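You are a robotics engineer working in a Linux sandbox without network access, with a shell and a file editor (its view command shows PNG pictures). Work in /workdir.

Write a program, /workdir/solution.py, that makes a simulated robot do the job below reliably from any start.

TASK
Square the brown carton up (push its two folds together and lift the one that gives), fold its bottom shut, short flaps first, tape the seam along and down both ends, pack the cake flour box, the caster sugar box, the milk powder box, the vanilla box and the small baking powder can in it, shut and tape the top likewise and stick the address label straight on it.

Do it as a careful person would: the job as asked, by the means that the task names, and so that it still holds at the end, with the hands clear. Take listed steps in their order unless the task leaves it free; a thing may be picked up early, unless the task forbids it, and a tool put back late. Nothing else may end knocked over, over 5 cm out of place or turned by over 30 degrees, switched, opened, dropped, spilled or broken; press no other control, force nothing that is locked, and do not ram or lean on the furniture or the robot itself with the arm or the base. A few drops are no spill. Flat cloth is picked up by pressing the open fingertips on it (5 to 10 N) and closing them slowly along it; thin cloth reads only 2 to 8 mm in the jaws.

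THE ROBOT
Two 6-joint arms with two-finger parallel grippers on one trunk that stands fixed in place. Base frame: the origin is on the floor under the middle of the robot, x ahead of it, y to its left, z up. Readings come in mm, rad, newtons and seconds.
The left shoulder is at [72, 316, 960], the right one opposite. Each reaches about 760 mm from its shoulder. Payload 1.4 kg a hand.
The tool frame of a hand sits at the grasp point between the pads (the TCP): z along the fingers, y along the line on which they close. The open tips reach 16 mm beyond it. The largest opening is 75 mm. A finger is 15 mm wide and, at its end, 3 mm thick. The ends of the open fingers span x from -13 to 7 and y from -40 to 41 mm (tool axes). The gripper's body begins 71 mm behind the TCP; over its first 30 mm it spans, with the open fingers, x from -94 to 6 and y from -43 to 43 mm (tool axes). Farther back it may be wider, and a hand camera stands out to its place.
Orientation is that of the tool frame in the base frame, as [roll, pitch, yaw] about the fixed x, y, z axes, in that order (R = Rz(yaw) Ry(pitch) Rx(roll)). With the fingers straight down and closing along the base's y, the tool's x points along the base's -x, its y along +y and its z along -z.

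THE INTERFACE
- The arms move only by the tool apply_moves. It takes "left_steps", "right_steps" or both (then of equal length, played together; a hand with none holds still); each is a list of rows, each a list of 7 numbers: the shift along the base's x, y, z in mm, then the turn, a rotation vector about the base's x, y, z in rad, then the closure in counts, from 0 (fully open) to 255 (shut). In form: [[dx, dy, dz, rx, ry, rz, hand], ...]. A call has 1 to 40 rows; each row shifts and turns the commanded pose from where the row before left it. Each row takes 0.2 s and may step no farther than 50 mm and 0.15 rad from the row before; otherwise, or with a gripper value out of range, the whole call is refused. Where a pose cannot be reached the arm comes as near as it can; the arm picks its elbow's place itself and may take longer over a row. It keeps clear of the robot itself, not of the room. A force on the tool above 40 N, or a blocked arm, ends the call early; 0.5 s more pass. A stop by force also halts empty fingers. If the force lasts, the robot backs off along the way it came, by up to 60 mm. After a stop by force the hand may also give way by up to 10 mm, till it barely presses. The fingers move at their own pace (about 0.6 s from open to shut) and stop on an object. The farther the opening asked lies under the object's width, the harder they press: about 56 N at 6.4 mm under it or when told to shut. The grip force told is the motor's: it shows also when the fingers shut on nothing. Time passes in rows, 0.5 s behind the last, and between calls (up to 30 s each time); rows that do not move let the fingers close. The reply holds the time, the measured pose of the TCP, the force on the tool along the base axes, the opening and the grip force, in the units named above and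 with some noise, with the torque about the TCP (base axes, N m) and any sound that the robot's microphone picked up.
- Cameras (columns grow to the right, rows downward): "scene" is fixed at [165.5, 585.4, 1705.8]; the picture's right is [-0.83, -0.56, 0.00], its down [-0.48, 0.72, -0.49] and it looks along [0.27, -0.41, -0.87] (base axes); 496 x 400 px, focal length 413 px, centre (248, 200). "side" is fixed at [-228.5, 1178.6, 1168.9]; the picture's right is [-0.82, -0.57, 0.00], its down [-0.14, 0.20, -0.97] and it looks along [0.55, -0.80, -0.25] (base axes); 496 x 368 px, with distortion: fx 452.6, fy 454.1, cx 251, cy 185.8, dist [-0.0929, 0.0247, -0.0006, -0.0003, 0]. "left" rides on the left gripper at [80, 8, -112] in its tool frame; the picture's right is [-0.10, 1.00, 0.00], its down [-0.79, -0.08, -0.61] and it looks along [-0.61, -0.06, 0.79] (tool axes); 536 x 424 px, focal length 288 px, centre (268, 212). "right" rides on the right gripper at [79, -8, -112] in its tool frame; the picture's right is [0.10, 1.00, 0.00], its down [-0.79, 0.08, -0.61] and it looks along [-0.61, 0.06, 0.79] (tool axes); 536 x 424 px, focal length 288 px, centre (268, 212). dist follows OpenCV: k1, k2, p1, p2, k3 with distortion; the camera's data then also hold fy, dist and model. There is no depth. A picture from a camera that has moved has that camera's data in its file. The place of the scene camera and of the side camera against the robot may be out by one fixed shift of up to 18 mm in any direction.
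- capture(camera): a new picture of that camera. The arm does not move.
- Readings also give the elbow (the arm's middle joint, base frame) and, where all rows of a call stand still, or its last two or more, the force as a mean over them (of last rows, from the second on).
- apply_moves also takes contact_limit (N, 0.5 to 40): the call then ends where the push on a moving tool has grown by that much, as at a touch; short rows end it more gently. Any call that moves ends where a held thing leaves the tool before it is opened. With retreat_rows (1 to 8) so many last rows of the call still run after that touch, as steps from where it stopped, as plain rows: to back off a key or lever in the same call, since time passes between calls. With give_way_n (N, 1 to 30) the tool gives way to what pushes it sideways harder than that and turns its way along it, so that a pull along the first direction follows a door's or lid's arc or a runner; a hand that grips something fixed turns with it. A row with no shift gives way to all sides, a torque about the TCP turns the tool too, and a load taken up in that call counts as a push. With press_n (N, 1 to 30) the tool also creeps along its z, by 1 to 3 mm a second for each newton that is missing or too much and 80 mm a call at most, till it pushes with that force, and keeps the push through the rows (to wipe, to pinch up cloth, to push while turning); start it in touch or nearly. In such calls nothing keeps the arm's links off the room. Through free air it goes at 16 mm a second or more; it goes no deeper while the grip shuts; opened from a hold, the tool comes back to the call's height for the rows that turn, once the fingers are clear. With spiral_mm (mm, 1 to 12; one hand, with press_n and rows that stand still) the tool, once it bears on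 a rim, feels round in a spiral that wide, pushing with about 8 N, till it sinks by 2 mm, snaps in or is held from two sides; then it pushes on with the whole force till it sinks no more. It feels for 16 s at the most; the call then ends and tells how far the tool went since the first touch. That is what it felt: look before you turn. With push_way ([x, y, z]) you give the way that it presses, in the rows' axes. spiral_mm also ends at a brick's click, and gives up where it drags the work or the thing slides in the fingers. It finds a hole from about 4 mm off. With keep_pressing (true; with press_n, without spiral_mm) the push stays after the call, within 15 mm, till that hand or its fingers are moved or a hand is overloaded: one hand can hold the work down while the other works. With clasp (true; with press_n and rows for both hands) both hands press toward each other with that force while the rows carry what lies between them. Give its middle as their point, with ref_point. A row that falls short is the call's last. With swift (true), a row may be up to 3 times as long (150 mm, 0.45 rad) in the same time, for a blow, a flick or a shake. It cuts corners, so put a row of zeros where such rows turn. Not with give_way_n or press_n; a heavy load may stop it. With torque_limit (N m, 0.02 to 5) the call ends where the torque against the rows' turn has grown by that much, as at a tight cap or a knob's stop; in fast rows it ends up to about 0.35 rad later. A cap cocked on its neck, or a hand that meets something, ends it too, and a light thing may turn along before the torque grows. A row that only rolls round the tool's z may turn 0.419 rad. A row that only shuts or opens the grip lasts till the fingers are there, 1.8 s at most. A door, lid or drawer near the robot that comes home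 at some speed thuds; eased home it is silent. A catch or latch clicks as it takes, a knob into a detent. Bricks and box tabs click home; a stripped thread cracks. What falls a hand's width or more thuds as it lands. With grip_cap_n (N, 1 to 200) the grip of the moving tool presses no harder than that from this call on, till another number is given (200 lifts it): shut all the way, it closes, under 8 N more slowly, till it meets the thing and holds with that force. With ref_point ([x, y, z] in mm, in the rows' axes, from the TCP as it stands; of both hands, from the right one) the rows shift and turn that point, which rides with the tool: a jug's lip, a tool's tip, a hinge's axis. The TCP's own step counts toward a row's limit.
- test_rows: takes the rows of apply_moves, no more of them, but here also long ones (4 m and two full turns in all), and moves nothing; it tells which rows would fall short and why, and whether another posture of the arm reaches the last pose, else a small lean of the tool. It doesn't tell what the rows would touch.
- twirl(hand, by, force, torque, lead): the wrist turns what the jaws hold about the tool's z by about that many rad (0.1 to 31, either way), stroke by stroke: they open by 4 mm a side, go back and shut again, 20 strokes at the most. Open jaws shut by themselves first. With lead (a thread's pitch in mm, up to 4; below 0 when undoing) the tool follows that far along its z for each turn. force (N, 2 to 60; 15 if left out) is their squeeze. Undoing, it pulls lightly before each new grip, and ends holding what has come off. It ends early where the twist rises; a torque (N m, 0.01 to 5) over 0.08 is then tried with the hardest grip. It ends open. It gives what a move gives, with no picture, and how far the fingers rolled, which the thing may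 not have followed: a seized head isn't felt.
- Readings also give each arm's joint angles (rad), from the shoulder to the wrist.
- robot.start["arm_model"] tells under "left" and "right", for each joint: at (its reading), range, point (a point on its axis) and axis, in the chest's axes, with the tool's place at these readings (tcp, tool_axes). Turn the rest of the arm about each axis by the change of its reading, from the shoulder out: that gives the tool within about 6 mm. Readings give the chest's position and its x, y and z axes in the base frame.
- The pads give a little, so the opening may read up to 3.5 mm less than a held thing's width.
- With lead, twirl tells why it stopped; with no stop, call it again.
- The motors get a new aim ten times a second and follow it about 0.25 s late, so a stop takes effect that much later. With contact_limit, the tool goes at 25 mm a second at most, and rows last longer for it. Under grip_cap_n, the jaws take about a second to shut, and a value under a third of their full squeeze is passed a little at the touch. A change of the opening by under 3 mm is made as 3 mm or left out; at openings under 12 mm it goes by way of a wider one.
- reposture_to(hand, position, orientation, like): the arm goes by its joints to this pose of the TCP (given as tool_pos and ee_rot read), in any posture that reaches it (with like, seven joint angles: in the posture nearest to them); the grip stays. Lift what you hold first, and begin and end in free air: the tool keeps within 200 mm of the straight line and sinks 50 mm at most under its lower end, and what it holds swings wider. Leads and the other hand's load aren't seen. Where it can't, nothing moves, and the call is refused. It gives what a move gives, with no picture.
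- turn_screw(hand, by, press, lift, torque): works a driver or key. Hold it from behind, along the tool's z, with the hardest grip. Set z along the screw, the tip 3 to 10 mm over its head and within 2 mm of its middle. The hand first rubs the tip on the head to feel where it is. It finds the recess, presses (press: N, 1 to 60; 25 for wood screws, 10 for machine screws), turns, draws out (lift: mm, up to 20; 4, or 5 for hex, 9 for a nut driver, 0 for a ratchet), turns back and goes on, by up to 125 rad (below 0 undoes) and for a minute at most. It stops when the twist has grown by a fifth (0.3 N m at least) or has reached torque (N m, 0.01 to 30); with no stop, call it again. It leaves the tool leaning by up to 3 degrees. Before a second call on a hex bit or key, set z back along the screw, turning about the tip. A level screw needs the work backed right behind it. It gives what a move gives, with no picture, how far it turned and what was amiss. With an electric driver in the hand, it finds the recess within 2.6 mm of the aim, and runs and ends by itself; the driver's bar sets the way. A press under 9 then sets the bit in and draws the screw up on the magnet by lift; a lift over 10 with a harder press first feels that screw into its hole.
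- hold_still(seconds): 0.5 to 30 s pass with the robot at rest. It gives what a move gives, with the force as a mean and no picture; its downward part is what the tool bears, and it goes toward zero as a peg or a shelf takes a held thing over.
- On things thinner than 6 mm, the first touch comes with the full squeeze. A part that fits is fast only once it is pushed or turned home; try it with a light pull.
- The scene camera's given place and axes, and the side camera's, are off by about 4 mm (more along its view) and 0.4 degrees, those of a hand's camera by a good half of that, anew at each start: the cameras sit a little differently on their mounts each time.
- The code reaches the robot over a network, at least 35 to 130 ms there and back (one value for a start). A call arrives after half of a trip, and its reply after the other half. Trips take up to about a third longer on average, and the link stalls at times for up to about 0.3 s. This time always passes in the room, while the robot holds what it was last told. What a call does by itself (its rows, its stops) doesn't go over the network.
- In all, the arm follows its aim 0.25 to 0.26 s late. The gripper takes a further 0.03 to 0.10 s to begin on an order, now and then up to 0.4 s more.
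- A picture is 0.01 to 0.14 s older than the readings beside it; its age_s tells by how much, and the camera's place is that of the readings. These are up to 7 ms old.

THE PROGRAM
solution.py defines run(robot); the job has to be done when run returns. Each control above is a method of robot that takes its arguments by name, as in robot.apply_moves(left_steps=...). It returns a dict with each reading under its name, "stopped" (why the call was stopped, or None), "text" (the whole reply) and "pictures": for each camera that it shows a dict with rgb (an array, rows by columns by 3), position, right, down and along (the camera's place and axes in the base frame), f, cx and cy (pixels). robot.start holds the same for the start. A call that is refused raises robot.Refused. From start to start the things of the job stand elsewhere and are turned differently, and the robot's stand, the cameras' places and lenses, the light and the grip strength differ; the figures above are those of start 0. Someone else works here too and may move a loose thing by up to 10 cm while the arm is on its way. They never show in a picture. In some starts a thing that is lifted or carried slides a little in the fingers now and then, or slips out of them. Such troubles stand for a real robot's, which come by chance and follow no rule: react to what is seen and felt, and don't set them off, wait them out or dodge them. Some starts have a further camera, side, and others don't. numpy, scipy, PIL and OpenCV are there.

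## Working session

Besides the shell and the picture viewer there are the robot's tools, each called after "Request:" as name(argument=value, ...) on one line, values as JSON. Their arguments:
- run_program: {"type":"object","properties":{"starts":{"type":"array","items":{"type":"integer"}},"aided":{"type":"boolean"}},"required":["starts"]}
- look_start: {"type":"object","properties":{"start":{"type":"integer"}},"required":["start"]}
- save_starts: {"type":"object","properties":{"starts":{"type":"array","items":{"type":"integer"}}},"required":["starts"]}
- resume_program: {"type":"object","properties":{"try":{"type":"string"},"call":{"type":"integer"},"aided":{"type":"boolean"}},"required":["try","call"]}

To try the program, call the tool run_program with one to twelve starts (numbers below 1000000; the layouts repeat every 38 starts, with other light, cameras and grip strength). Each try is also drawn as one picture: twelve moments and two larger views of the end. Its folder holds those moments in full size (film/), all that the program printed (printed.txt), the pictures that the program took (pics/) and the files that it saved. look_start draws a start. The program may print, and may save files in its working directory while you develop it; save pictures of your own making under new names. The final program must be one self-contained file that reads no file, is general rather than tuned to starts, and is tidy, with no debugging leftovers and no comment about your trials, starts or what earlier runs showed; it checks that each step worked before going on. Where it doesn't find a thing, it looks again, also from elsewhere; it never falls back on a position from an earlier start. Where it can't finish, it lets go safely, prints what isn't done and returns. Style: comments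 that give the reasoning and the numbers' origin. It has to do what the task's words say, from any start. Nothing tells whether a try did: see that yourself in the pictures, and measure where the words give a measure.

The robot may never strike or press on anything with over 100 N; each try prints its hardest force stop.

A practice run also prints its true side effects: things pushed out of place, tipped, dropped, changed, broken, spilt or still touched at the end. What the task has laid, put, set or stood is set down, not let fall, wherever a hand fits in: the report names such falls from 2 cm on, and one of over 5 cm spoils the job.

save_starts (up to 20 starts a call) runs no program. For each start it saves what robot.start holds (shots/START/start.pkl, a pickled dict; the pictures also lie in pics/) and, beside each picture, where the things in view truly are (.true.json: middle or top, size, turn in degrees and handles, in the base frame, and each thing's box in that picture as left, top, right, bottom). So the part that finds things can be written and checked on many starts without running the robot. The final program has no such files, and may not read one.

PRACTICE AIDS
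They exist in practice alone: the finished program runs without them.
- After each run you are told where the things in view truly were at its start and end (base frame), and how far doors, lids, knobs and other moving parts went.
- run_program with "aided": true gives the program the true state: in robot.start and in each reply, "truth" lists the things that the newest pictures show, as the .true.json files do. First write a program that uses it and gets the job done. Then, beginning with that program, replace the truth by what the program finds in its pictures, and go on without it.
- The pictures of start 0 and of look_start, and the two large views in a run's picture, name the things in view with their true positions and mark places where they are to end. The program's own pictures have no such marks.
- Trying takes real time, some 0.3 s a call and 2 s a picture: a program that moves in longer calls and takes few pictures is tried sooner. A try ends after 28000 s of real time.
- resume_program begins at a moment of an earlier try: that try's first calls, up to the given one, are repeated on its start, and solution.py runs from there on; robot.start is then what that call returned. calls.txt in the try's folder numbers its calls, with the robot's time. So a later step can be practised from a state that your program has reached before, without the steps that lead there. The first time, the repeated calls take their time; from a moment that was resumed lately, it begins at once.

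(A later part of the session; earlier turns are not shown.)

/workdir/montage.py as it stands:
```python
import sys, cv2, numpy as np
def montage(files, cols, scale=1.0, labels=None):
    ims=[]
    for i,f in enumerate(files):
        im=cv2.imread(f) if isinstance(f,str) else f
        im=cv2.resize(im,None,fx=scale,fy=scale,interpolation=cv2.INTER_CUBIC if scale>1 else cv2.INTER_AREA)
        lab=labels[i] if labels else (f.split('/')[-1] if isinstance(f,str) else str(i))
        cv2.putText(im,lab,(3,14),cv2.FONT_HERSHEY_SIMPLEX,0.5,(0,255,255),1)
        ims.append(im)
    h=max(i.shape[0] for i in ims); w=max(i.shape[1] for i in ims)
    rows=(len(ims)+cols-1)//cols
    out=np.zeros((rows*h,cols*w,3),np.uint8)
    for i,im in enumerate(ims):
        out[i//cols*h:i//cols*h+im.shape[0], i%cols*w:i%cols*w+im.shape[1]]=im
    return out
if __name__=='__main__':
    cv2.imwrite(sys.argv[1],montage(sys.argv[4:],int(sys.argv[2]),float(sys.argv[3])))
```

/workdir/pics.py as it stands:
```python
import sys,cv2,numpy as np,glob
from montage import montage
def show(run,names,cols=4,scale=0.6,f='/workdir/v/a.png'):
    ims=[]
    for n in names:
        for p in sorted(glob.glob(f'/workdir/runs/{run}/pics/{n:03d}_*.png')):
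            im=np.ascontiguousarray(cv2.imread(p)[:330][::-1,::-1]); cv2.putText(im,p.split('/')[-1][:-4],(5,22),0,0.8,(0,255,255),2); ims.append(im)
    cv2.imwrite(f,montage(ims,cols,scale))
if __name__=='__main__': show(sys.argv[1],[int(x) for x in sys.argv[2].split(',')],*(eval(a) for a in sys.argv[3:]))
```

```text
truly, parts that move: brown carton back bottom flap turns from 90 (shut) to 0 (open) degrees: 0 at the start, -18.2 to 90.3 on the way, 90 at the end; brown carton right bottom flap turns from 90 (shut) to 0 (open) degrees: -0 at the start, -0.1 to 148.2 on the way, 89.7 at the end; brown carton back wall turns from 90 (shut) to 0 (open) degrees: 178 at the start, 45 to 178 on the way, 90.3 at the end; brown carton right wall turns from 90 (shut) to 0 (open) degrees: 2 at the start, 2 to 135 on the way, 89.7 at the end; brown carton front bottom flap turns from 90 (shut) to 0 (open) degrees: 0 at the start, -0.1 to 90.3 on the way, 90 at the end; brown carton back top flap turns from 90 (shut) to 0 (open) degrees: 0 at the start, -19 to 90.3 on the way, 90.2 at the end; brown carton right top flap turns from 90 (shut) to 0 (open) degrees: -0 at the start, -59.8 to 125.3 on the way, 90 at the end; brown carton left bottom flap turns from 90 (shut) to 0 (open) degrees: 0 at the start, 0 to 143 on the way, 89.7 at the end
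While trying to square the carton up: the fingers are not on the folds.
While trying to square the carton up: the fingers are not on the folds.
While trying to square the carton up: the fingers are not on the folds.
While trying to square the carton up: the carton is not where it was.
While trying to tape the seam: the tape gun is not where it was.

start 325: the program ran to its end; ended at 1761 s after 844 calls; force stops 0; side effects: none; picture: runs/125_start325/film.png
truly, at the start (base frame, mm): brown carton middle [507.0, 59.0, 742.0], turned -90.0 degrees; cake flour box middle [460.0, 320.0, 764.0], turned 172.0 degrees; brown carton inside top [462.0, 59.0, 818.0], turned -90.0 degrees; caster sugar box middle [471.0, 404.0, 761.0], turned 172.0 degrees; milk powder box middle [526.0, 475.0, 759.0], turned 172.0 degrees; vanilla box middle [531.0, 543.0, 758.0], turned 172.0 degrees; small baking powder can middle [429.0, 521.0, 764.0], turned 172.0 degrees; address label middle [469.0, -452.0, 823.0], turned -91.0 degrees; label feeder middle [495.0, -453.0, 785.0], turned -91.0 degrees; tape board middle [556.0, -382.0, 744.0], turned -91.0 degrees; red tape gun middle [561.0, -306.0, 777.0], turned -1.0 degrees; brown carton right bottom flap middle [421.0, -125.0, 744.0], turned to -0.0 degrees (shut 90.0, open 0.0); white goods tray middle [475.0, 429.0, 746.0], turned 172.0 degrees; brown carton back bottom flap middle [417.0, -90.0, 751.0], turned to 0.0 degrees (shut 90.0, open 0.0); brown carton right wall middle [506.0, -126.0, 744.0], turned to 2.0 degrees (shut 90.0, open 0.0); brown carton back wall middle [506.0, -91.0, 751.0], turned to 178.0 degrees (shut 90.0, open 0.0)
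truly, at the end (base frame, mm): brown carton middle [540.0, 19.0, 792.0], turned -97.0 degrees; cake flour box middle [422.0, -13.0, 768.0], turned -97.0 degrees; brown carton inside top [464.0, 29.0, 748.0], turned -97.0 degrees; caster sugar box middle [490.0, -28.0, 765.0], turned -99.0 degrees; milk powder box middle [507.0, 57.0, 762.0], turned -97.0 degrees; vanilla box middle [432.0, 92.0, 761.0], turned -100.0 degrees; small baking powder can middle [428.0, 23.0, 805.0], turned -48.0 degrees; address label middle [498.0, 25.0, 845.0], turned -7.0 degrees; label feeder middle [495.0, -453.0, 785.0], turned -91.0 degrees; white goods tray middle [475.0, 429.0, 746.0], turned 172.0 degrees; tape board middle [556.0, -382.0, 744.0], turned -91.0 degrees; red tape gun middle [554.0, -303.0, 777.0], turned 0.0 degrees; brown carton left wall middle [479.0, 139.0, 792.0], turned to 89.2 degrees (shut 90.0, open 0.0); brown carton left top flap middle [474.0, 101.0, 839.0], turned to 90.0 degrees (shut 90.0, open 0.0); brown carton right wall middle [450.0, -83.0, 792.0], turned to 89.2 degrees (shut 90.0, open 0.0)
truly, parts that move: brown carton right bottom flap turns from 90 (shut) to 0 (open) degrees: -0 at the start, -0 to 147 on the way, 89.7 at the end; brown carton back bottom flap turns from 90 (shut) to 0 (open) degrees: 0 at the start, -4.4 to 90.3 on the way, 90 at the end; brown carton right wall turns from 90 (shut) to 0 (open) degrees: 2 at the start, 2 to 135 on the way, 89.2 at the end; brown carton back wall turns from 90 (shut) to 0 (open) degrees: 178 at the start, 45 to 178 on the way, 90.8 at the end; brown carton left bottom flap turns from 90 (shut) to 0 (open) degrees: 0 at the start, 0 to 143.8 on the way, 89.7 at the end; brown carton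 front bottom flap turns from 90 (shut) to 0 (open) degrees: 0 at the start, -2.6 to 90.3 on the way, 90 at the end; brown carton left wall turns from 90 (shut) to 0 (open) degrees: 2 at the start, 2 to 135 on the way, 89.2 at the end; brown carton left top flap turns from 90 (shut) to 0 (open) degrees: 0 at the start, -59.6 to 125.1 on the way, 90 at the end
While trying to fold a long flap: the carton is not where it was.
While trying to press the label down: the carton is not where it was.

start 326: the program ran to its end; ended at 1735 s after 850 calls; force stops 0; side effects: none; picture: runs/125_start326/film.png
truly, at the start (base frame, mm): brown carton middle [365.0, 70.0, 742.0], turned -82.0 degrees; cake flour box middle [328.0, 282.0, 764.0], turned -177.0 degrees; brown carton inside top [321.0, 64.0, 818.0], turned -82.0 degrees; caster sugar box middle [324.0, 367.0, 761.0], turned -177.0 degrees; milk powder box middle [366.0, 446.0, 759.0], turned -177.0 degrees; vanilla box middle [357.0, 514.0, 758.0], turned -177.0 degrees; small baking powder can middle [261.0, 474.0, 764.0], turned -177.0 degrees; address label middle [290.0, -458.0, 823.0], turned -89.0 degrees; label feeder middle [316.0, -457.0, 785.0], turned -89.0 degrees; red tape gun middle [376.0, -309.0, 777.0], turned 1.0 degrees; tape board middle [374.0, -384.0, 744.0], turned -89.0 degrees; white goods tray middle [323.0, 392.0, 746.0], turned -177.0 degrees; brown carton right bottom flap middle [307.0, -125.0, 744.0], turned to -0.0 degrees (shut 90.0, open 0.0); brown carton right wall middle [391.0, -113.0, 744.0], turned to 2.0 degrees (shut 90.0, open 0.0); brown carton back bottom flap middle [299.0, -90.0, 751.0], turned to 0.0 degrees (shut 90.0, open 0.0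); brown carton left bottom flap middle [276.0, 93.0, 748.0], turned to 0.0 degrees (shut 90.0, open 0.0)
truly, at the end (base frame, mm): brown carton middle [447.0, 5.0, 792.0], turned -100.0 degrees; cake flour box middle [331.0, -18.0, 767.0], turned -100.0 degrees; brown carton inside top [371.0, 18.0, 748.0], turned -100.0 degrees; caster sugar box middle [398.0, -36.0, 765.0], turned -100.0 degrees; milk powder box middle [412.0, 53.0, 762.0], turned -101.0 degrees; vanilla box middle [341.0, 85.0, 761.0], turned -101.0 degrees; small baking powder can middle [340.0, 14.0, 805.0], turned -37.0 degrees; address label middle [408.0, 6.0, 845.0], turned -9.0 degrees; label feeder middle [316.0, -457.0, 785.0], turned -89.0 degrees; white goods tray middle [323.0, 392.0, 746.0], turned -177.0 degrees; tape board middle [374.0, -384.0, 744.0], turned -89.0 degrees; red tape gun middle [372.0, -310.0, 777.0], turned 1.0 degrees; checked tea towel middle [607.0, 574.0, 762.0], its own corners [[524.0, 646.0, 745.0], [524.0, 513.0, 745.0], [680.0, 506.0, 780.0], [650.0, 646.0, 746.0]], 21% lying open; small blue tray middle [605.0, 575.0, 760.0], turned -90.0 degrees; brown carton left wall middle [391.0, 128.0, 792.0], turned to 89.5 degrees (shut 90.0, open 0.0); brown carton left top flap middle [384.0, 90.0, 839.0], turned to 89.9 degrees (shut 90.0, open 0.0)
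truly, parts that move: brown carton right bottom flap turns from 90 (shut) to 0 (open) degrees: -0 at the start, -0 to 146.8 on the way, 89.9 at the end; brown carton right wall turns from 90 (shut) to 0 (open) degrees: 2 at the start, 2 to 135 on the way, 89.5 at the end; brown carton back bottom flap turns from 90 (shut) to 0 (open) degrees: 0 at the start, -10.4 to 90.3 on the way, 90 at the end; brown carton left bottom flap turns from 90 (shut) to 0 (open) degrees: 0 at the start, 0 to 141.7 on the way, 89.7 at the end; brown carton left wall turns from 90 (shut) to 0 (open) degrees: 2 at the start, 2 to 135 on the way, 89.5 at the end; brown carton left top flap turns from 90 (shut) to 0 (open) degrees: 0 at the start, -56.1 to 129.3 on the way, 89.9 at the end; brown carton back wall turns from 90 (shut) to 0 (open) degrees: 178 at the start, 45 to 178 on the way, 90.5 at the end; brown carton front bottom flap turns from 90 (shut) to 0 (open) degrees: 0 at the start, -0.8 to 90.3 on the way, 90 at the end
While trying to fold a long flap: the carton is not where it was.

start 327: the program ran to its end; ended at 1720 s after 858 calls; force stops 0; side effects: none; picture: runs/125_start327/film.png
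truly, at the start (base frame, mm): brown carton middle [450.0, 188.0, 742.0], turned -90.0 degrees; cake flour box middle [605.0, 475.0, 764.0], turned -90.0 degrees; brown carton inside top [406.0, 188.0, 818.0], turned -90.0 degrees; caster sugar box middle [520.0, 475.0, 761.0], turned -90.0 degrees; milk powder box middle [443.0, 520.0, 759.0], turned -90.0 degrees; vanilla box middle [375.0, 515.0, 758.0], turned -90.0 degrees; small baking powder can middle [410.0, 417.0, 764.0], turned -90.0 degrees; address label middle [437.0, -339.0, 823.0], turned -87.0 degrees; brown carton back bottom flap middle [362.0, 38.0, 751.0], turned to 0.0 degrees (shut 90.0, open 0.0); brown carton right bottom flap middle [366.0, 2.0, 744.0], turned to -0.0 degrees (shut 90.0, open 0.0); brown carton back wall middle [451.0, 38.0, 751.0], turned to 178.0 degrees (shut 90.0, open 0.0); brown carton right wall middle [451.0, 3.0, 744.0], turned to 2.0 degrees (shut 90.0, open 0.0); brown carton front bottom flap middle [361.0, 187.0, 742.0], turned to 0.0 degrees (shut 90.0, open 0.0); brown carton left bottom flap middle [365.0, 223.0, 748.0], turned to 0.0 degrees (shut 90.0, open 0.0); brown carton right top flap middle [536.0, 3.0, 744.0], turned to -0.0 degrees (shut 90.0, open 0.0); brown carton back top flap middle [540.0, 38.0, 751.0], turned to 0.0 degrees (shut 90.0, open 0.0)
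truly, at the end (base frame, mm): brown carton middle [526.0, 77.0, 792.0], turned -93.0 degrees; cake flour box middle [413.0, 39.0, 768.0], turned 86.0 degrees; brown carton inside top [449.0, 82.0, 748.0], turned -93.0 degrees; caster sugar box middle [481.0, 30.0, 765.0], turned 85.0 degrees; milk powder box middle [488.0, 119.0, 762.0], turned -93.0 degrees; vanilla box middle [411.0, 140.0, 761.0], turned -94.0 degrees; small baking powder can middle [414.0, 67.0, 806.0], turned 75.0 degrees; address label middle [485.0, 77.0, 845.0], turned -1.0 degrees; label feeder middle [463.0, -338.0, 785.0], turned -87.0 degrees; white goods tray middle [495.0, 475.0, 746.0], turned -90.0 degrees; tape board middle [519.0, -263.0, 744.0], turned -87.0 degrees; brown carton left wall middle [455.0, 192.0, 792.0], turned to 89.3 degrees (shut 90.0, open 0.0); brown carton left top flap middle [453.0, 154.0, 839.0], turned to 89.9 degrees (shut 90.0, open 0.0); red tape gun middle [516.0, -192.0, 777.0], turned 2.0 degrees; brown carton left bottom flap middle [453.0, 154.0, 745.0], turned to 89.7 degrees (shut 90.0, open 0.0); brown carton back top flap middle [410.0, 82.0, 843.0], turned to 90.2 degrees (shut 90.0, open 0.0)
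truly, parts that move: brown carton back bottom flap turns from 90 (shut) to 0 (open) degrees: 0 at the start, -16.7 to 90.5 on the way, 90 at the end; brown carton right bottom flap turns from 90 (shut) to 0 (open) degrees: -0 at the start, -0 to 154.9 on the way, 89.7 at the end; brown carton back wall turns from 90 (shut) to 0 (open) degrees: 178 at the start, 45 to 178 on the way, 90.7 at the end; brown carton right wall turns from 90 (shut) to 0 (open) degrees: 2 at the start, 2 to 135 on the way, 89.3 at the end; brown carton front bottom flap turns from 90 (shut) to 0 (open) degrees: 0 at the start, -0.1 to 90.4 on the way, 90 at the end; brown carton left bottom flap turns from 90 (shut) to 0 (open) degrees: 0 at the start, 0 to 144.2 on the way, 89.7 at the end; brown carton right top flap turns from 90 (shut) to 0 (open) degrees: -0 at the start, -62.5 to 98.3 on the way, 89.9 at the end; brown carton back top flap turns from 90 (shut) to 0 (open) degrees: 0 at the start, -17.7 to 90.3 on the way, 90.2 at the end
While trying to fold a long flap: the carton is not where it was.
While trying to fold a long flap: the carton is not where it was.
While trying to fold a long flap: the carton is not where it was.
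While trying to fold a long flap: the carton is not where it was.

start 328: the program ran to its end; ended at 1696 s after 858 calls; force stops 0; side effects: none; picture: runs/125_start328/film.png
truly, at the start (base frame, mm): brown carton middle [422.0, 74.0, 742.0], turned -102.0 degrees; cake flour box middle [555.0, 325.0, 764.0], turned -90.0 degrees; brown carton inside top [378.0, 83.0, 818.0], turned -102.0 degrees; caster sugar box middle [470.0, 325.0, 761.0], turned -90.0 degrees; milk powder box middle [393.0, 370.0, 759.0], turned -90.0 degrees; vanilla box middle [325.0, 365.0, 758.0], turned -90.0 degrees; small baking powder can middle [360.0, 267.0, 764.0], turned -90.0 degrees; address label middle [373.0, -492.0, 823.0], turned -97.0 degrees; label feeder middle [399.0, -495.0, 785.0], turned -97.0 degrees; tape board middle [466.0, -431.0, 744.0], turned -97.0 degrees; red tape gun middle [479.0, -356.0, 777.0], turned -7.0 degrees; brown carton right wall middle [384.0, -108.0, 744.0], turned to 2.0 degrees (shut 90.0, open 0.0); brown carton right bottom flap middle [301.0, -90.0, 744.0], turned to -0.0 degrees (shut 90.0, open 0.0); brown carton right top flap middle [467.0, -125.0, 744.0], turned to -0.0 degrees (shut 90.0, open 0.0); brown carton back wall middle [391.0, -73.0, 751.0], turned to 178.0 degrees (shut 90.0, open 0.0); white goods tray middle [445.0, 325.0, 746.0], turned -90.0 degrees
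truly, at the end (base frame, mm): brown carton middle [518.0, -22.0, 792.0], turned -99.0 degrees; cake flour box middle [400.0, -45.0, 767.0], turned 78.0 degrees; brown carton inside top [442.0, -9.0, 748.0], turned -99.0 degrees; caster sugar box middle [468.0, -62.0, 765.0], turned 77.0 degrees; milk powder box middle [482.0, 26.0, 762.0], turned 79.0 degrees; vanilla box middle [412.0, 54.0, 761.0], turned -102.0 degrees; small baking powder can middle [409.0, -19.0, 806.0], turned 109.0 degrees; address label middle [483.0, -16.0, 845.0], turned -10.0 degrees; label feeder middle [399.0, -495.0, 785.0], turned -97.0 degrees; tape board middle [466.0, -431.0, 744.0], turned -97.0 degrees; white goods tray middle [445.0, 325.0, 746.0], turned -90.0 degrees; red tape gun middle [475.0, -354.0, 777.0], turned -7.0 degrees; checked tea towel middle [657.0, 524.0, 762.0], its own corners [[574.0, 596.0, 745.0], [574.0, 463.0, 745.0], [730.0, 456.0, 780.0], [700.0, 596.0, 746.0]], 21% lying open; small blue tray middle [655.0, 525.0, 760.0], turned -90.0 degrees; brown carton right wall middle [424.0, -120.0, 792.0], turned to 89.6 degrees (shut 90.0, open 0.0); brown carton left wall middle [460.0, 101.0, 792.0], turned to 89.6 degrees (shut 90.0, open 0.0)
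truly, parts that move: brown carton right wall turns from 90 (shut) to 0 (open) degrees: 2 at the start, 2 to 135 on the way, 89.6 at the end; brown carton right bottom flap turns from 90 (shut) to 0 (open) degrees: -0 at the start, -0 to 147.1 on the way, 89.7 at the end; brown carton right top flap turns from 90 (shut) to 0 (open) degrees: -0 at the start, -66.6 to 98.5 on the way, 90 at the end; brown carton back wall turns from 90 (shut) to 0 (open) degrees: 178 at the start, 45 to 178 on the way, 90.4 at the end; brown carton left bottom flap turns from 90 (shut) to 0 (open) degrees: 0 at the start, 0 to 142.2 on the way, 89.7 at the end; brown carton left wall turns from 90 (shut) to 0 (open) degrees: 2 at the start, 2 to 135 on the way, 89.6 at the end; brown carton front bottom flap turns from 90 (shut) to 0 (open) degrees: 0 at the start, -0.6 to 90.3 on the way, 90 at the end; brown carton back bottom flap turns from 90 (shut) to 0 (open) degrees: 0 at the start, -15.6 to 90.3 on the way, 90 at the end
While trying to tape the seam: stopped in row 7 (right hand): the held thing left the tool; the commanded pose is now the measured one.
While trying to tape the seam's other half: stopped in row 7 (right hand): the held thing left the tool; the commanded pose is now the measured one.

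start 329: the program ran to its end; ended at 1680 s after 829 calls; force stops 0; side effects: none; picture: runs/125_start329/film.png
truly, at the start (base frame, mm): brown carton middle [463.0, 93.0, 742.0], turned -115.0 degrees; cake flour box middle [529.0, 360.0, 764.0], turned -92.0 degrees; brown carton inside top [422.0, 111.0, 818.0], turned -115.0 degrees; caster sugar box middle [444.0, 362.0, 761.0], turned -92.0 degrees; milk powder box middle [369.0, 410.0, 759.0], turned -92.0 degrees; vanilla box middle [300.0, 407.0, 758.0], turned -92.0 degrees; small baking powder can middle [332.0, 308.0, 764.0], turned -92.0 degrees; address label middle [416.0, -470.0, 823.0], turned -79.0 degrees; brown carton back bottom flap middle [319.0, -6.0, 751.0], turned to 0.0 degrees (shut 90.0, open 0.0); brown carton back wall middle [399.0, -43.0, 751.0], turned to 178.0 degrees (shut 90.0, open 0.0); brown carton front bottom flap middle [382.0, 130.0, 742.0], turned to 0.0 degrees (shut 90.0, open 0.0); brown carton back top flap middle [480.0, -81.0, 751.0], turned to 0.0 degrees (shut 90.0, open 0.0); brown carton left bottom flap middle [401.0, 160.0, 748.0], turned to 0.0 degrees (shut 90.0, open 0.0); brown carton left wall middle [478.0, 124.0, 748.0], turned to 2.0 degrees (shut 90.0, open 0.0); brown carton front top flap middle [543.0, 55.0, 742.0], turned to 0.0 degrees (shut 90.0, open 0.0); white goods tray middle [419.0, 363.0, 746.0], turned -92.0 degrees
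truly, at the end (base frame, mm): brown carton middle [518.0, 29.0, 792.0], turned -93.0 degrees; cake flour box middle [401.0, -9.0, 768.0], turned 87.0 degrees; brown carton inside top [441.0, 34.0, 748.0], turned -93.0 degrees; caster sugar box middle [471.0, -18.0, 765.0], turned 86.0 degrees; milk powder box middle [478.0, 73.0, 762.0], turned -93.0 degrees; vanilla box middle [405.0, 94.0, 761.0], turned -93.0 degrees; small baking powder can middle [403.0, 24.0, 805.0], turned 95.0 degrees; address label middle [481.0, 27.0, 845.0], turned -3.0 degrees; label feeder middle [442.0, -465.0, 785.0], turned -79.0 degrees; white goods tray middle [419.0, 363.0, 746.0], turned -92.0 degrees; tape board middle [486.0, -383.0, 744.0], turned -79.0 degrees; red tape gun middle [473.0, -304.0, 777.0], turned 11.0 degrees; brown carton left wall middle [447.0, 144.0, 792.0], turned to 89.0 degrees (shut 90.0, open 0.0); checked tea towel middle [657.0, 575.0, 762.0], its own corners [[574.0, 646.0, 745.0], [574.0, 514.0, 745.0], [729.0, 506.0, 780.0], [699.0, 646.0, 746.0]], 21% lying open; small blue tray middle [655.0, 575.0, 760.0], turned -90.0 degrees; brown carton left top flap middle [446.0, 106.0, 839.0], turned to 90.0 degrees (shut 90.0, open 0.0)
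truly, parts that move: brown carton back bottom flap turns from 90 (shut) to 0 (open) degrees: 0 at the start, -10 to 90.3 on the way, 90 at the end; brown carton back wall turns from 90 (shut) to 0 (open) degrees: 178 at the start, 45 to 178 on the way, 91 at the end; brown carton front bottom flap turns from 90 (shut) to 0 (open) degrees: 0 at the start, -0.9 to 90.3 on the way, 90 at the end; brown carton back top flap turns from 90 (shut) to 0 (open) degrees: 0 at the start, -20.9 to 90.3 on the way, 90.3 at the end; brown carton left bottom flap turns from 90 (shut) to 0 (open) degrees: 0 at the start, 0 to 141 on the way, 89.7 at the end; brown carton left wall turns from 90 (shut) to 0 (open) degrees: 2 at the start, 2 to 135 on the way, 89 at the end; brown carton front top flap turns from 90 (shut) to 0 (open) degrees: 0 at the start, -23.2 to 90.3 on the way, 90.3 at the end; brown carton right top flap turns from 90 (shut) to 0 (open) degrees: -0 at the start, -65.6 to 124.5 on the way, 90 at the end
While trying to tape the seam: stopped in row 7 (right hand): the held thing left the tool; the commanded pose is now the measured one.
While trying to press the label down: the carton is not where it was.

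start 330: the program ran to its end; ended at 1708 s after 833 calls; force stops 0; side effects: none; picture: runs/125_start330/film.png
truly, at the start (base frame, mm): brown carton middle [503.0, 91.0, 742.0], turned -108.0 degrees; cake flour box middle [479.0, 303.0, 764.0], turned 174.0 degrees; brown carton inside top [461.0, 104.0, 818.0], turned -108.0 degrees; caster sugar box middle [488.0, 387.0, 761.0], turned 174.0 degrees; milk powder box middle [540.0, 460.0, 759.0], turned 174.0 degrees; vanilla box middle [542.0, 528.0, 758.0], turned 174.0 degrees; small baking powder can middle [441.0, 503.0, 764.0], turned 174.0 degrees; address label middle [453.0, -433.0, 823.0], turned -98.0 degrees; label feeder middle [479.0, -436.0, 785.0], turned -98.0 degrees; tape board middle [547.0, -373.0, 744.0], turned -98.0 degrees; red tape gun middle [561.0, -299.0, 777.0], turned -8.0 degrees; brown carton right bottom flap middle [366.0, -59.0, 744.0], turned to -0.0 degrees (shut 90.0, open 0.0); brown carton right wall middle [447.0, -86.0, 744.0], turned to 2.0 degrees (shut 90.0, open 0.0); white goods tray middle [490.0, 412.0, 746.0], turned 174.0 degrees; brown carton back wall middle [458.0, -52.0, 751.0], turned to 178.0 degrees (shut 90.0, open 0.0); brown carton back bottom flap middle [373.0, -25.0, 751.0], turned to 0.0 degrees (shut 90.0, open 0.0)
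truly, at the end (base frame, mm): brown carton middle [538.0, 60.0, 792.0], turned -99.0 degrees; cake flour box middle [419.0, 35.0, 767.0], turned -101.0 degrees; brown carton inside top [462.0, 72.0, 748.0], turned -99.0 degrees; caster sugar box middle [488.0, 19.0, 765.0], turned -99.0 degrees; milk powder box middle [504.0, 109.0, 762.0], turned -99.0 degrees; vanilla box middle [433.0, 134.0, 761.0], turned -100.0 degrees; small baking powder can middle [424.0, 61.0, 806.0], turned -31.0 degrees; address label middle [499.0, 67.0, 845.0], turned -9.0 degrees; label feeder middle [479.0, -436.0, 785.0], turned -98.0 degrees; white goods tray middle [490.0, 412.0, 746.0], turned 174.0 degrees; tape board middle [547.0, -373.0, 744.0], turned -98.0 degrees; brown carton left wall middle [480.0, 182.0, 792.0], turned to 89.6 degrees (shut 90.0, open 0.0); brown carton left top flap middle [474.0, 144.0, 839.0], turned to 90.0 degrees (shut 90.0, open 0.0); red tape gun middle [562.0, -297.0, 777.0], turned -8.0 degrees; brown carton back top flap middle [424.0, 77.0, 843.0], turned to 90.3 degrees (shut 90.0, open 0.0); brown carton left bottom flap middle [474.0, 144.0, 745.0], turned to 89.7 degrees (shut 90.0, open 0.0)
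truly, parts that move: brown carton right bottom flap turns from 90 (shut) to 0 (open) degrees: -0 at the start, -0 to 143.7 on the way, 89.7 at the end; brown carton right wall turns from 90 (shut) to 0 (open) degrees: 2 at the start, 2 to 135 on the way, 89.6 at the end; brown carton back wall turns from 90 (shut) to 0 (open) degrees: 178 at the start, 45 to 178 on the way, 90.4 at the end; brown carton back bottom flap turns from 90 (shut) to 0 (open) degrees: 0 at the start, -1.8 to 90.3 on the way, 90 at the end; brown carton left bottom flap turns from 90 (shut) to 0 (open) degrees: 0 at the start, 0 to 141.3 on the way, 89.7 at the end; brown carton front bottom flap turns from 90 (shut) to 0 (open) degrees: 0 at the start, 0 to 90.3 on the way, 90 at the end; brown carton left wall turns from 90 (shut) to 0 (open) degrees: 2 at the start, 2 to 135 on the way, 89.6 at the end; brown carton right top flap turns from 90 (shut) to 0 (open) degrees: -0 at the start, -62.3 to 98.4 on the way, 90 at the end
While trying to fold a long flap: the carton is not where it was.
While trying to fold a long flap: the carton is not where it was.

start 331: the program ran to its end; ended at 1746 s after 875 calls; force stops 0; side effects: none; picture: runs/125_start331/film.png
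truly, at the start (base frame, mm): brown carton middle [462.0, 208.0, 742.0], turned -117.0 degrees; cake flour box middle [555.0, 475.0, 764.0], turned -90.0 degrees; brown carton inside top [422.0, 229.0, 818.0], turned -117.0 degrees; caster sugar box middle [470.0, 475.0, 761.0], turned -90.0 degrees; milk powder box middle [393.0, 520.0, 759.0], turned -90.0 degrees; vanilla box middle [325.0, 515.0, 758.0], turned -90.0 degrees; small baking powder can middle [360.0, 417.0, 764.0], turned -90.0 degrees; address label middle [361.0, -337.0, 823.0], turned -95.0 degrees; brown carton right bottom flap middle [302.0, 82.0, 744.0], turned to -0.0 degrees (shut 90.0, open 0.0); brown carton right wall middle [377.0, 44.0, 744.0], turned to 2.0 degrees (shut 90.0, open 0.0); brown carton back bottom flap middle [314.0, 115.0, 751.0], turned to 0.0 degrees (shut 90.0, open 0.0); brown carton back wall middle [393.0, 75.0, 751.0], turned to 178.0 degrees (shut 90.0, open 0.0); brown carton right top flap middle [453.0, 5.0, 744.0], turned to -0.0 degrees (shut 90.0, open 0.0); brown carton back top flap middle [472.0, 35.0, 751.0], turned to 0.0 degrees (shut 90.0, open 0.0); red tape gun middle [462.0, -198.0, 777.0], turned -5.0 degrees; brown carton front bottom flap middle [382.0, 249.0, 742.0], turned to 0.0 degrees (shut 90.0, open 0.0)
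truly, at the end (base frame, mm): brown carton middle [505.0, 59.0, 792.0], turned -96.0 degrees; cake flour box middle [391.0, 21.0, 767.0], turned 85.0 degrees; brown carton inside top [429.0, 67.0, 748.0], turned -96.0 degrees; caster sugar box middle [459.0, 14.0, 765.0], turned 82.0 degrees; milk powder box middle [462.0, 104.0, 762.0], turned -97.0 degrees; vanilla box middle [396.0, 129.0, 761.0], turned -96.0 degrees; small baking powder can middle [395.0, 51.0, 807.0], turned 68.0 degrees; address label middle [464.0, 62.0, 845.0], turned -5.0 degrees; label feeder middle [387.0, -340.0, 785.0], turned -95.0 degrees; white goods tray middle [445.0, 475.0, 746.0], turned -90.0 degrees; tape board middle [452.0, -273.0, 744.0], turned -95.0 degrees; red tape gun middle [464.0, -200.0, 777.0], turned -6.0 degrees; brown carton left wall middle [440.0, 177.0, 792.0], turned to 89.4 degrees (shut 90.0, open 0.0); brown carton left top flap middle [436.0, 139.0, 839.0], turned to 89.9 degrees (shut 90.0, open 0.0); brown carton left bottom flap middle [436.0, 139.0, 745.0], turned to 89.7 degrees (shut 90.0, open 0.0); brown carton back top flap middle [390.0, 69.0, 843.0], turned to 90.2 degrees (shut 90.0, open 0.0)
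truly, parts that move: brown carton right bottom flap turns from 90 (shut) to 0 (open) degrees: -0 at the start, -0 to 149.8 on the way, 89.7 at the end; brown carton right wall turns from 90 (shut) to 0 (open) degrees: 2 at the start, 2 to 135 on the way, 89.4 at the end; brown carton back bottom flap turns from 90 (shut) to 0 (open) degrees: 0 at the start, -17.3 to 90.3 on the way, 90 at the end; brown carton back wall turns from 90 (shut) to 0 (open) degrees: 178 at the start, 45 to 178 on the way, 90.6 at the end; brown carton right top flap turns from 90 (shut) to 0 (open) degrees: -0 at the start, -60.7 to 98.7 on the way, 89.9 at the end; brown carton back top flap turns from 90 (shut) to 0 (open) degrees: 0 at the start, -17.3 to 90.3 on the way, 90.2 at the end; brown carton front bottom flap turns from 90 (shut) to 0 (open) degrees: 0 at the start, -1.4 to 90.4 on the way, 90 at the end; brown carton left bottom flap turns from 90 (shut) to 0 (open) degrees: 0 at the start, 0 to 141.8 on the way, 89.7 at the end
While trying to tape the seam: the tape does not take on the end wall.

start 332: the program ran to its end; ended at 1707 s after 852 calls; force stops 0; side effects: none; picture: runs/125_start332/film.png
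truly, at the start (base frame, mm): brown carton middle [425.0, 97.0, 742.0], turned -90.0 degrees; cake flour box middle [376.0, 352.0, 764.0], turned 165.0 degrees; brown carton inside top [380.0, 97.0, 818.0], turned -90.0 degrees; caster sugar box middle [398.0, 434.0, 761.0], turned 165.0 degrees; milk powder box middle [461.0, 497.0, 759.0], turned 165.0 degrees; vanilla box middle [474.0, 564.0, 758.0], turned 165.0 degrees; small baking powder can middle [370.0, 555.0, 764.0], turned 165.0 degrees; address label middle [370.0, -409.0, 823.0], turned -90.0 degrees; label feeder middle [396.0, -409.0, 785.0], turned -90.0 degrees; tape board middle [455.0, -337.0, 744.0], turned -90.0 degrees; red tape gun middle [459.0, -262.0, 777.0], turned 0.0 degrees; white goods tray middle [404.0, 458.0, 746.0], turned 165.0 degrees; brown carton right bottom flap middle [340.0, -88.0, 744.0], turned to -0.0 degrees (shut 90.0, open 0.0); brown carton right wall middle [425.0, -88.0, 744.0], turned to 2.0 degrees (shut 90.0, open 0.0); brown carton back bottom flap middle [336.0, -53.0, 751.0], turned to 0.0 degrees (shut 90.0, open 0.0); brown carton back wall middle [425.0, -53.0, 751.0], turned to 178.0 degrees (shut 90.0, open 0.0)
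truly, at the end (base frame, mm): brown carton middle [541.0, 8.0, 792.0], turned -99.0 degrees; cake flour box middle [428.0, -17.0, 767.0], turned -100.0 degrees; brown carton inside top [465.0, 21.0, 748.0], turned -99.0 degrees; caster sugar box middle [493.0, -27.0, 765.0], turned -101.0 degrees; milk powder box middle [504.0, 53.0, 762.0], turned -100.0 degrees; vanilla box middle [437.0, 81.0, 761.0], turned -99.0 degrees; small baking powder can middle [430.0, 11.0, 806.0], turned 91.0 degrees; address label middle [502.0, 13.0, 845.0], turned -9.0 degrees; label feeder middle [396.0, -409.0, 785.0], turned -90.0 degrees; white goods tray middle [404.0, 458.0, 746.0], turned 165.0 degrees; tape board middle [455.0, -337.0, 744.0], turned -90.0 degrees; red tape gun middle [457.0, -259.0, 777.0], turned 0.0 degrees; checked tea towel middle [657.0, 574.0, 762.0], its own corners [[574.0, 646.0, 745.0], [574.0, 513.0, 745.0], [730.0, 506.0, 780.0], [700.0, 646.0, 746.0]], 21% lying open; small blue tray middle [655.0, 575.0, 760.0], turned -90.0 degrees; brown carton left wall middle [483.0, 130.0, 792.0], turned to 89.3 degrees (shut 90.0, open 0.0); brown carton left top flap middle [477.0, 93.0, 839.0], turned to 90.0 degrees (shut 90.0, open 0.0)
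truly, parts that move: brown carton right bottom flap turns from 90 (shut) to 0 (open) degrees: -0 at the start, -0 to 148.3 on the way, 89.7 at the end; brown carton right wall turns from 90 (shut) to 0 (open) degrees: 2 at the start, 2 to 135 on the way, 89.3 at the end; brown carton back bottom flap turns from 90 (shut) to 0 (open) degrees: 0 at the start, -9.7 to 90.3 on the way, 90 at the end; brown carton back wall turns from 90 (shut) to 0 (open) degrees: 178 at the start, 45 to 178 on the way, 90.7 at the end; brown carton left bottom flap turns from 90 (shut) to 0 (open) degrees: 0 at the start, 0 to 145.4 on the way, 89.7 at the end; brown carton left wall turns from 90 (shut) to 0 (open) degrees: 2 at the start, 2 to 135 on the way, 89.3 at the end; brown carton front bottom flap turns from 90 (shut) to 0 (open) degrees: 0 at the start, -0.1 to 90.3 on the way, 90 at the end; brown carton left top flap turns from 90 (shut) to 0 (open) degrees: 0 at the start, -59.4 to 128.2 on the way, 90 at the end
While trying to pack the cake flour box: stopped in row 5 (left hand): the held thing left the tool; the commanded pose is now the measured one.
While trying to pack the vanilla box: the vanilla box is not where it was.

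start 333: the program ran to its end; ended at 1699 s after 801 calls; force stops 0; side effects: none; picture: runs/125_start333/film.png
truly, at the start (base frame, mm): brown carton middle [398.0, 133.0, 742.0], turned -93.0 degrees; cake flour box middle [532.0, 420.0, 764.0], turned -80.0 degrees; brown carton inside top [353.0, 136.0, 818.0], turned -93.0 degrees; caster sugar box middle [449.0, 404.0, 761.0], turned -80.0 degrees; milk powder box middle [365.0, 435.0, 759.0], turned -80.0 degrees; vanilla box middle [299.0, 418.0, 758.0], turned -80.0 degrees; small baking powder can middle [351.0, 328.0, 764.0], turned -80.0 degrees; address label middle [345.0, -355.0, 823.0], turned -97.0 degrees; label feeder middle [371.0, -358.0, 785.0], turned -97.0 degrees; tape board middle [439.0, -295.0, 744.0], turned -97.0 degrees; red tape gun middle [452.0, -220.0, 777.0], turned -7.0 degrees; white goods tray middle [424.0, 400.0, 746.0], turned -80.0 degrees; brown carton left bottom flap middle [315.0, 173.0, 748.0], turned to 0.0 degrees (shut 90.0, open 0.0); brown carton left wall middle [400.0, 168.0, 748.0], turned to 2.0 degrees (shut 90.0, open 0.0); brown carton right bottom flap middle [302.0, -46.0, 744.0], turned to -0.0 degrees (shut 90.0, open 0.0); brown carton right wall middle [387.0, -52.0, 744.0], turned to 2.0 degrees (shut 90.0, open 0.0)
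truly, at the end (base frame, mm): brown carton middle [531.0, 9.0, 792.0], turned -103.0 degrees; cake flour box middle [410.0, -10.0, 768.0], turned 78.0 degrees; brown carton inside top [456.0, 26.0, 748.0], turned -103.0 degrees; caster sugar box middle [478.0, -29.0, 765.0], turned 76.0 degrees; milk powder box middle [499.0, 57.0, 762.0], turned 75.0 degrees; vanilla box middle [432.0, 92.0, 761.0], turned -104.0 degrees; small baking powder can middle [421.0, 20.0, 805.0], turned 97.0 degrees; address label middle [491.0, 16.0, 845.0], turned -13.0 degrees; label feeder middle [371.0, -358.0, 785.0], turned -97.0 degrees; white goods tray middle [424.0, 400.0, 746.0], turned -80.0 degrees; tape board middle [439.0, -295.0, 744.0], turned -97.0 degrees; red tape gun middle [454.0, -222.0, 777.0], turned -8.0 degrees; brown carton left wall middle [481.0, 134.0, 792.0], turned to 89.3 degrees (shut 90.0, open 0.0); checked tea towel middle [657.0, 624.0, 762.0], its own corners [[574.0, 696.0, 745.0], [574.0, 563.0, 745.0], [730.0, 556.0, 780.0], [700.0, 696.0, 746.0]], 21% lying open; brown carton left top flap middle [473.0, 97.0, 839.0], turned to 89.9 degrees (shut 90.0, open 0.0); small blue tray middle [655.0, 625.0, 760.0], turned -90.0 degrees
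truly, parts that move: brown carton left bottom flap turns from 90 (shut) to 0 (open) degrees: 0 at the start, 0 to 142.3 on the way, 89.7 at the end; brown carton left wall turns from 90 (shut) to 0 (open) degrees: 2 at the start, 2 to 135 on the way, 89.3 at the end; brown carton right bottom flap turns from 90 (shut) to 0 (open) degrees: -0 at the start, -0 to 145.5 on the way, 89.7 at the end; brown carton right wall turns from 90 (shut) to 0 (open) degrees: 2 at the start, 2 to 135 on the way, 89.3 at the end; brown carton front bottom flap turns from 90 (shut) to 0 (open) degrees: 0 at the start, -0.8 to 90.3 on the way, 90 at the end; brown carton left top flap turns from 90 (shut) to 0 (open) degrees: 0 at the start, -58.6 to 127.8 on the way, 89.9 at the end; brown carton front top flap turns from 90 (shut) to 0 (open) degrees: 0 at the start, -24 to 90.3 on the way, 90.2 at the end; brown carton back bottom flap turns from 90 (shut) to 0 (open) degrees: 0 at the start, -18.5 to 90.3 on the way, 90 at the end
While trying to fold a long flap: the carton is not where it was.
```

```bash
cd /workdir && cp old/solution_124clean.py solution.py; grep '!!' runs/124_start*/extra.txt | grep -vE '!! heard: (rip|snap|rip, snap)$' | sed -E 's/runs.124_start//; s/.extra.txt//; s/ l\[.*!!/ !!/' | cut -c1-260
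```

```text
grep: runs/124_start*/extra.txt: No such file or directory
```

Request:
save_starts(starts=[322,324,327,331])

```text
shots/322: start.pkl, pics/000_scene.true.json, pics/000_right.true.json, pics/000_left.true.json, pics/000_side.true.json
shots/324: start.pkl, pics/000_scene.true.json, pics/000_right.true.json, pics/000_left.true.json, pics/000_side.true.json
shots/327: start.pkl, pics/000_scene.true.json, pics/000_right.true.json, pics/000_left.true.json, pics/000_side.true.json
shots/331: start.pkl, pics/000_scene.true.json, pics/000_right.true.json, pics/000_left.true.json, pics/000_side.true.json
```

```bash
cd /workdir && grep '!!' runs/125_start*/extra.txt | grep -vE '!! heard: (rip|snap|, )*$' | sed -E 's/runs.125_start//; s/.extra.txt//; s/ l\[.*!!/ !!/' | cut -c1-200 | head -30; ls runs/125_start322/pics/*left.png | xargs -n1 basename | tr '\n' ' '; python3 pics.py 125_start322 $(ls runs/125_start322/pics/*left.png | xargs -n1 basename | cut -c1-3 | sed 's/^0*//' | grep . | paste -sd,) 6 0.55
```

```text
328:1228.5 take_gun:6<tape_right_half:2<tape_seam:7<tape_top:1 !! stopped in row 7 (right hand): the held thing left the tool; the commanded pose is now the measured one
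328:1450.3 travel:16<tape_up_wall:2<tape_right_half:4<tape_seam:9 !! stopped in row 7 (right hand): the held thing left the tool; the commanded pose is now the measured one
329:1247.6 take_gun:6<tape_right_half:2<tape_seam:7<tape_top:1 !! stopped in row 7 (right hand): the held thing left the tool; the commanded pose is now the measured one
332:800.5 travel:16<approach:2<bring:3<stow:1 !! stopped in row 5 (left hand): the held thing left the tool; the commanded pose is now the measured one
000_left.png 003_left.png 006_left.png 010_left.png 013_left.png 017_left.png 020_left.png 024_left.png 028_left.png 031_left.png 036_left.png 040_left.png 044_left.png 048_left.png 
```

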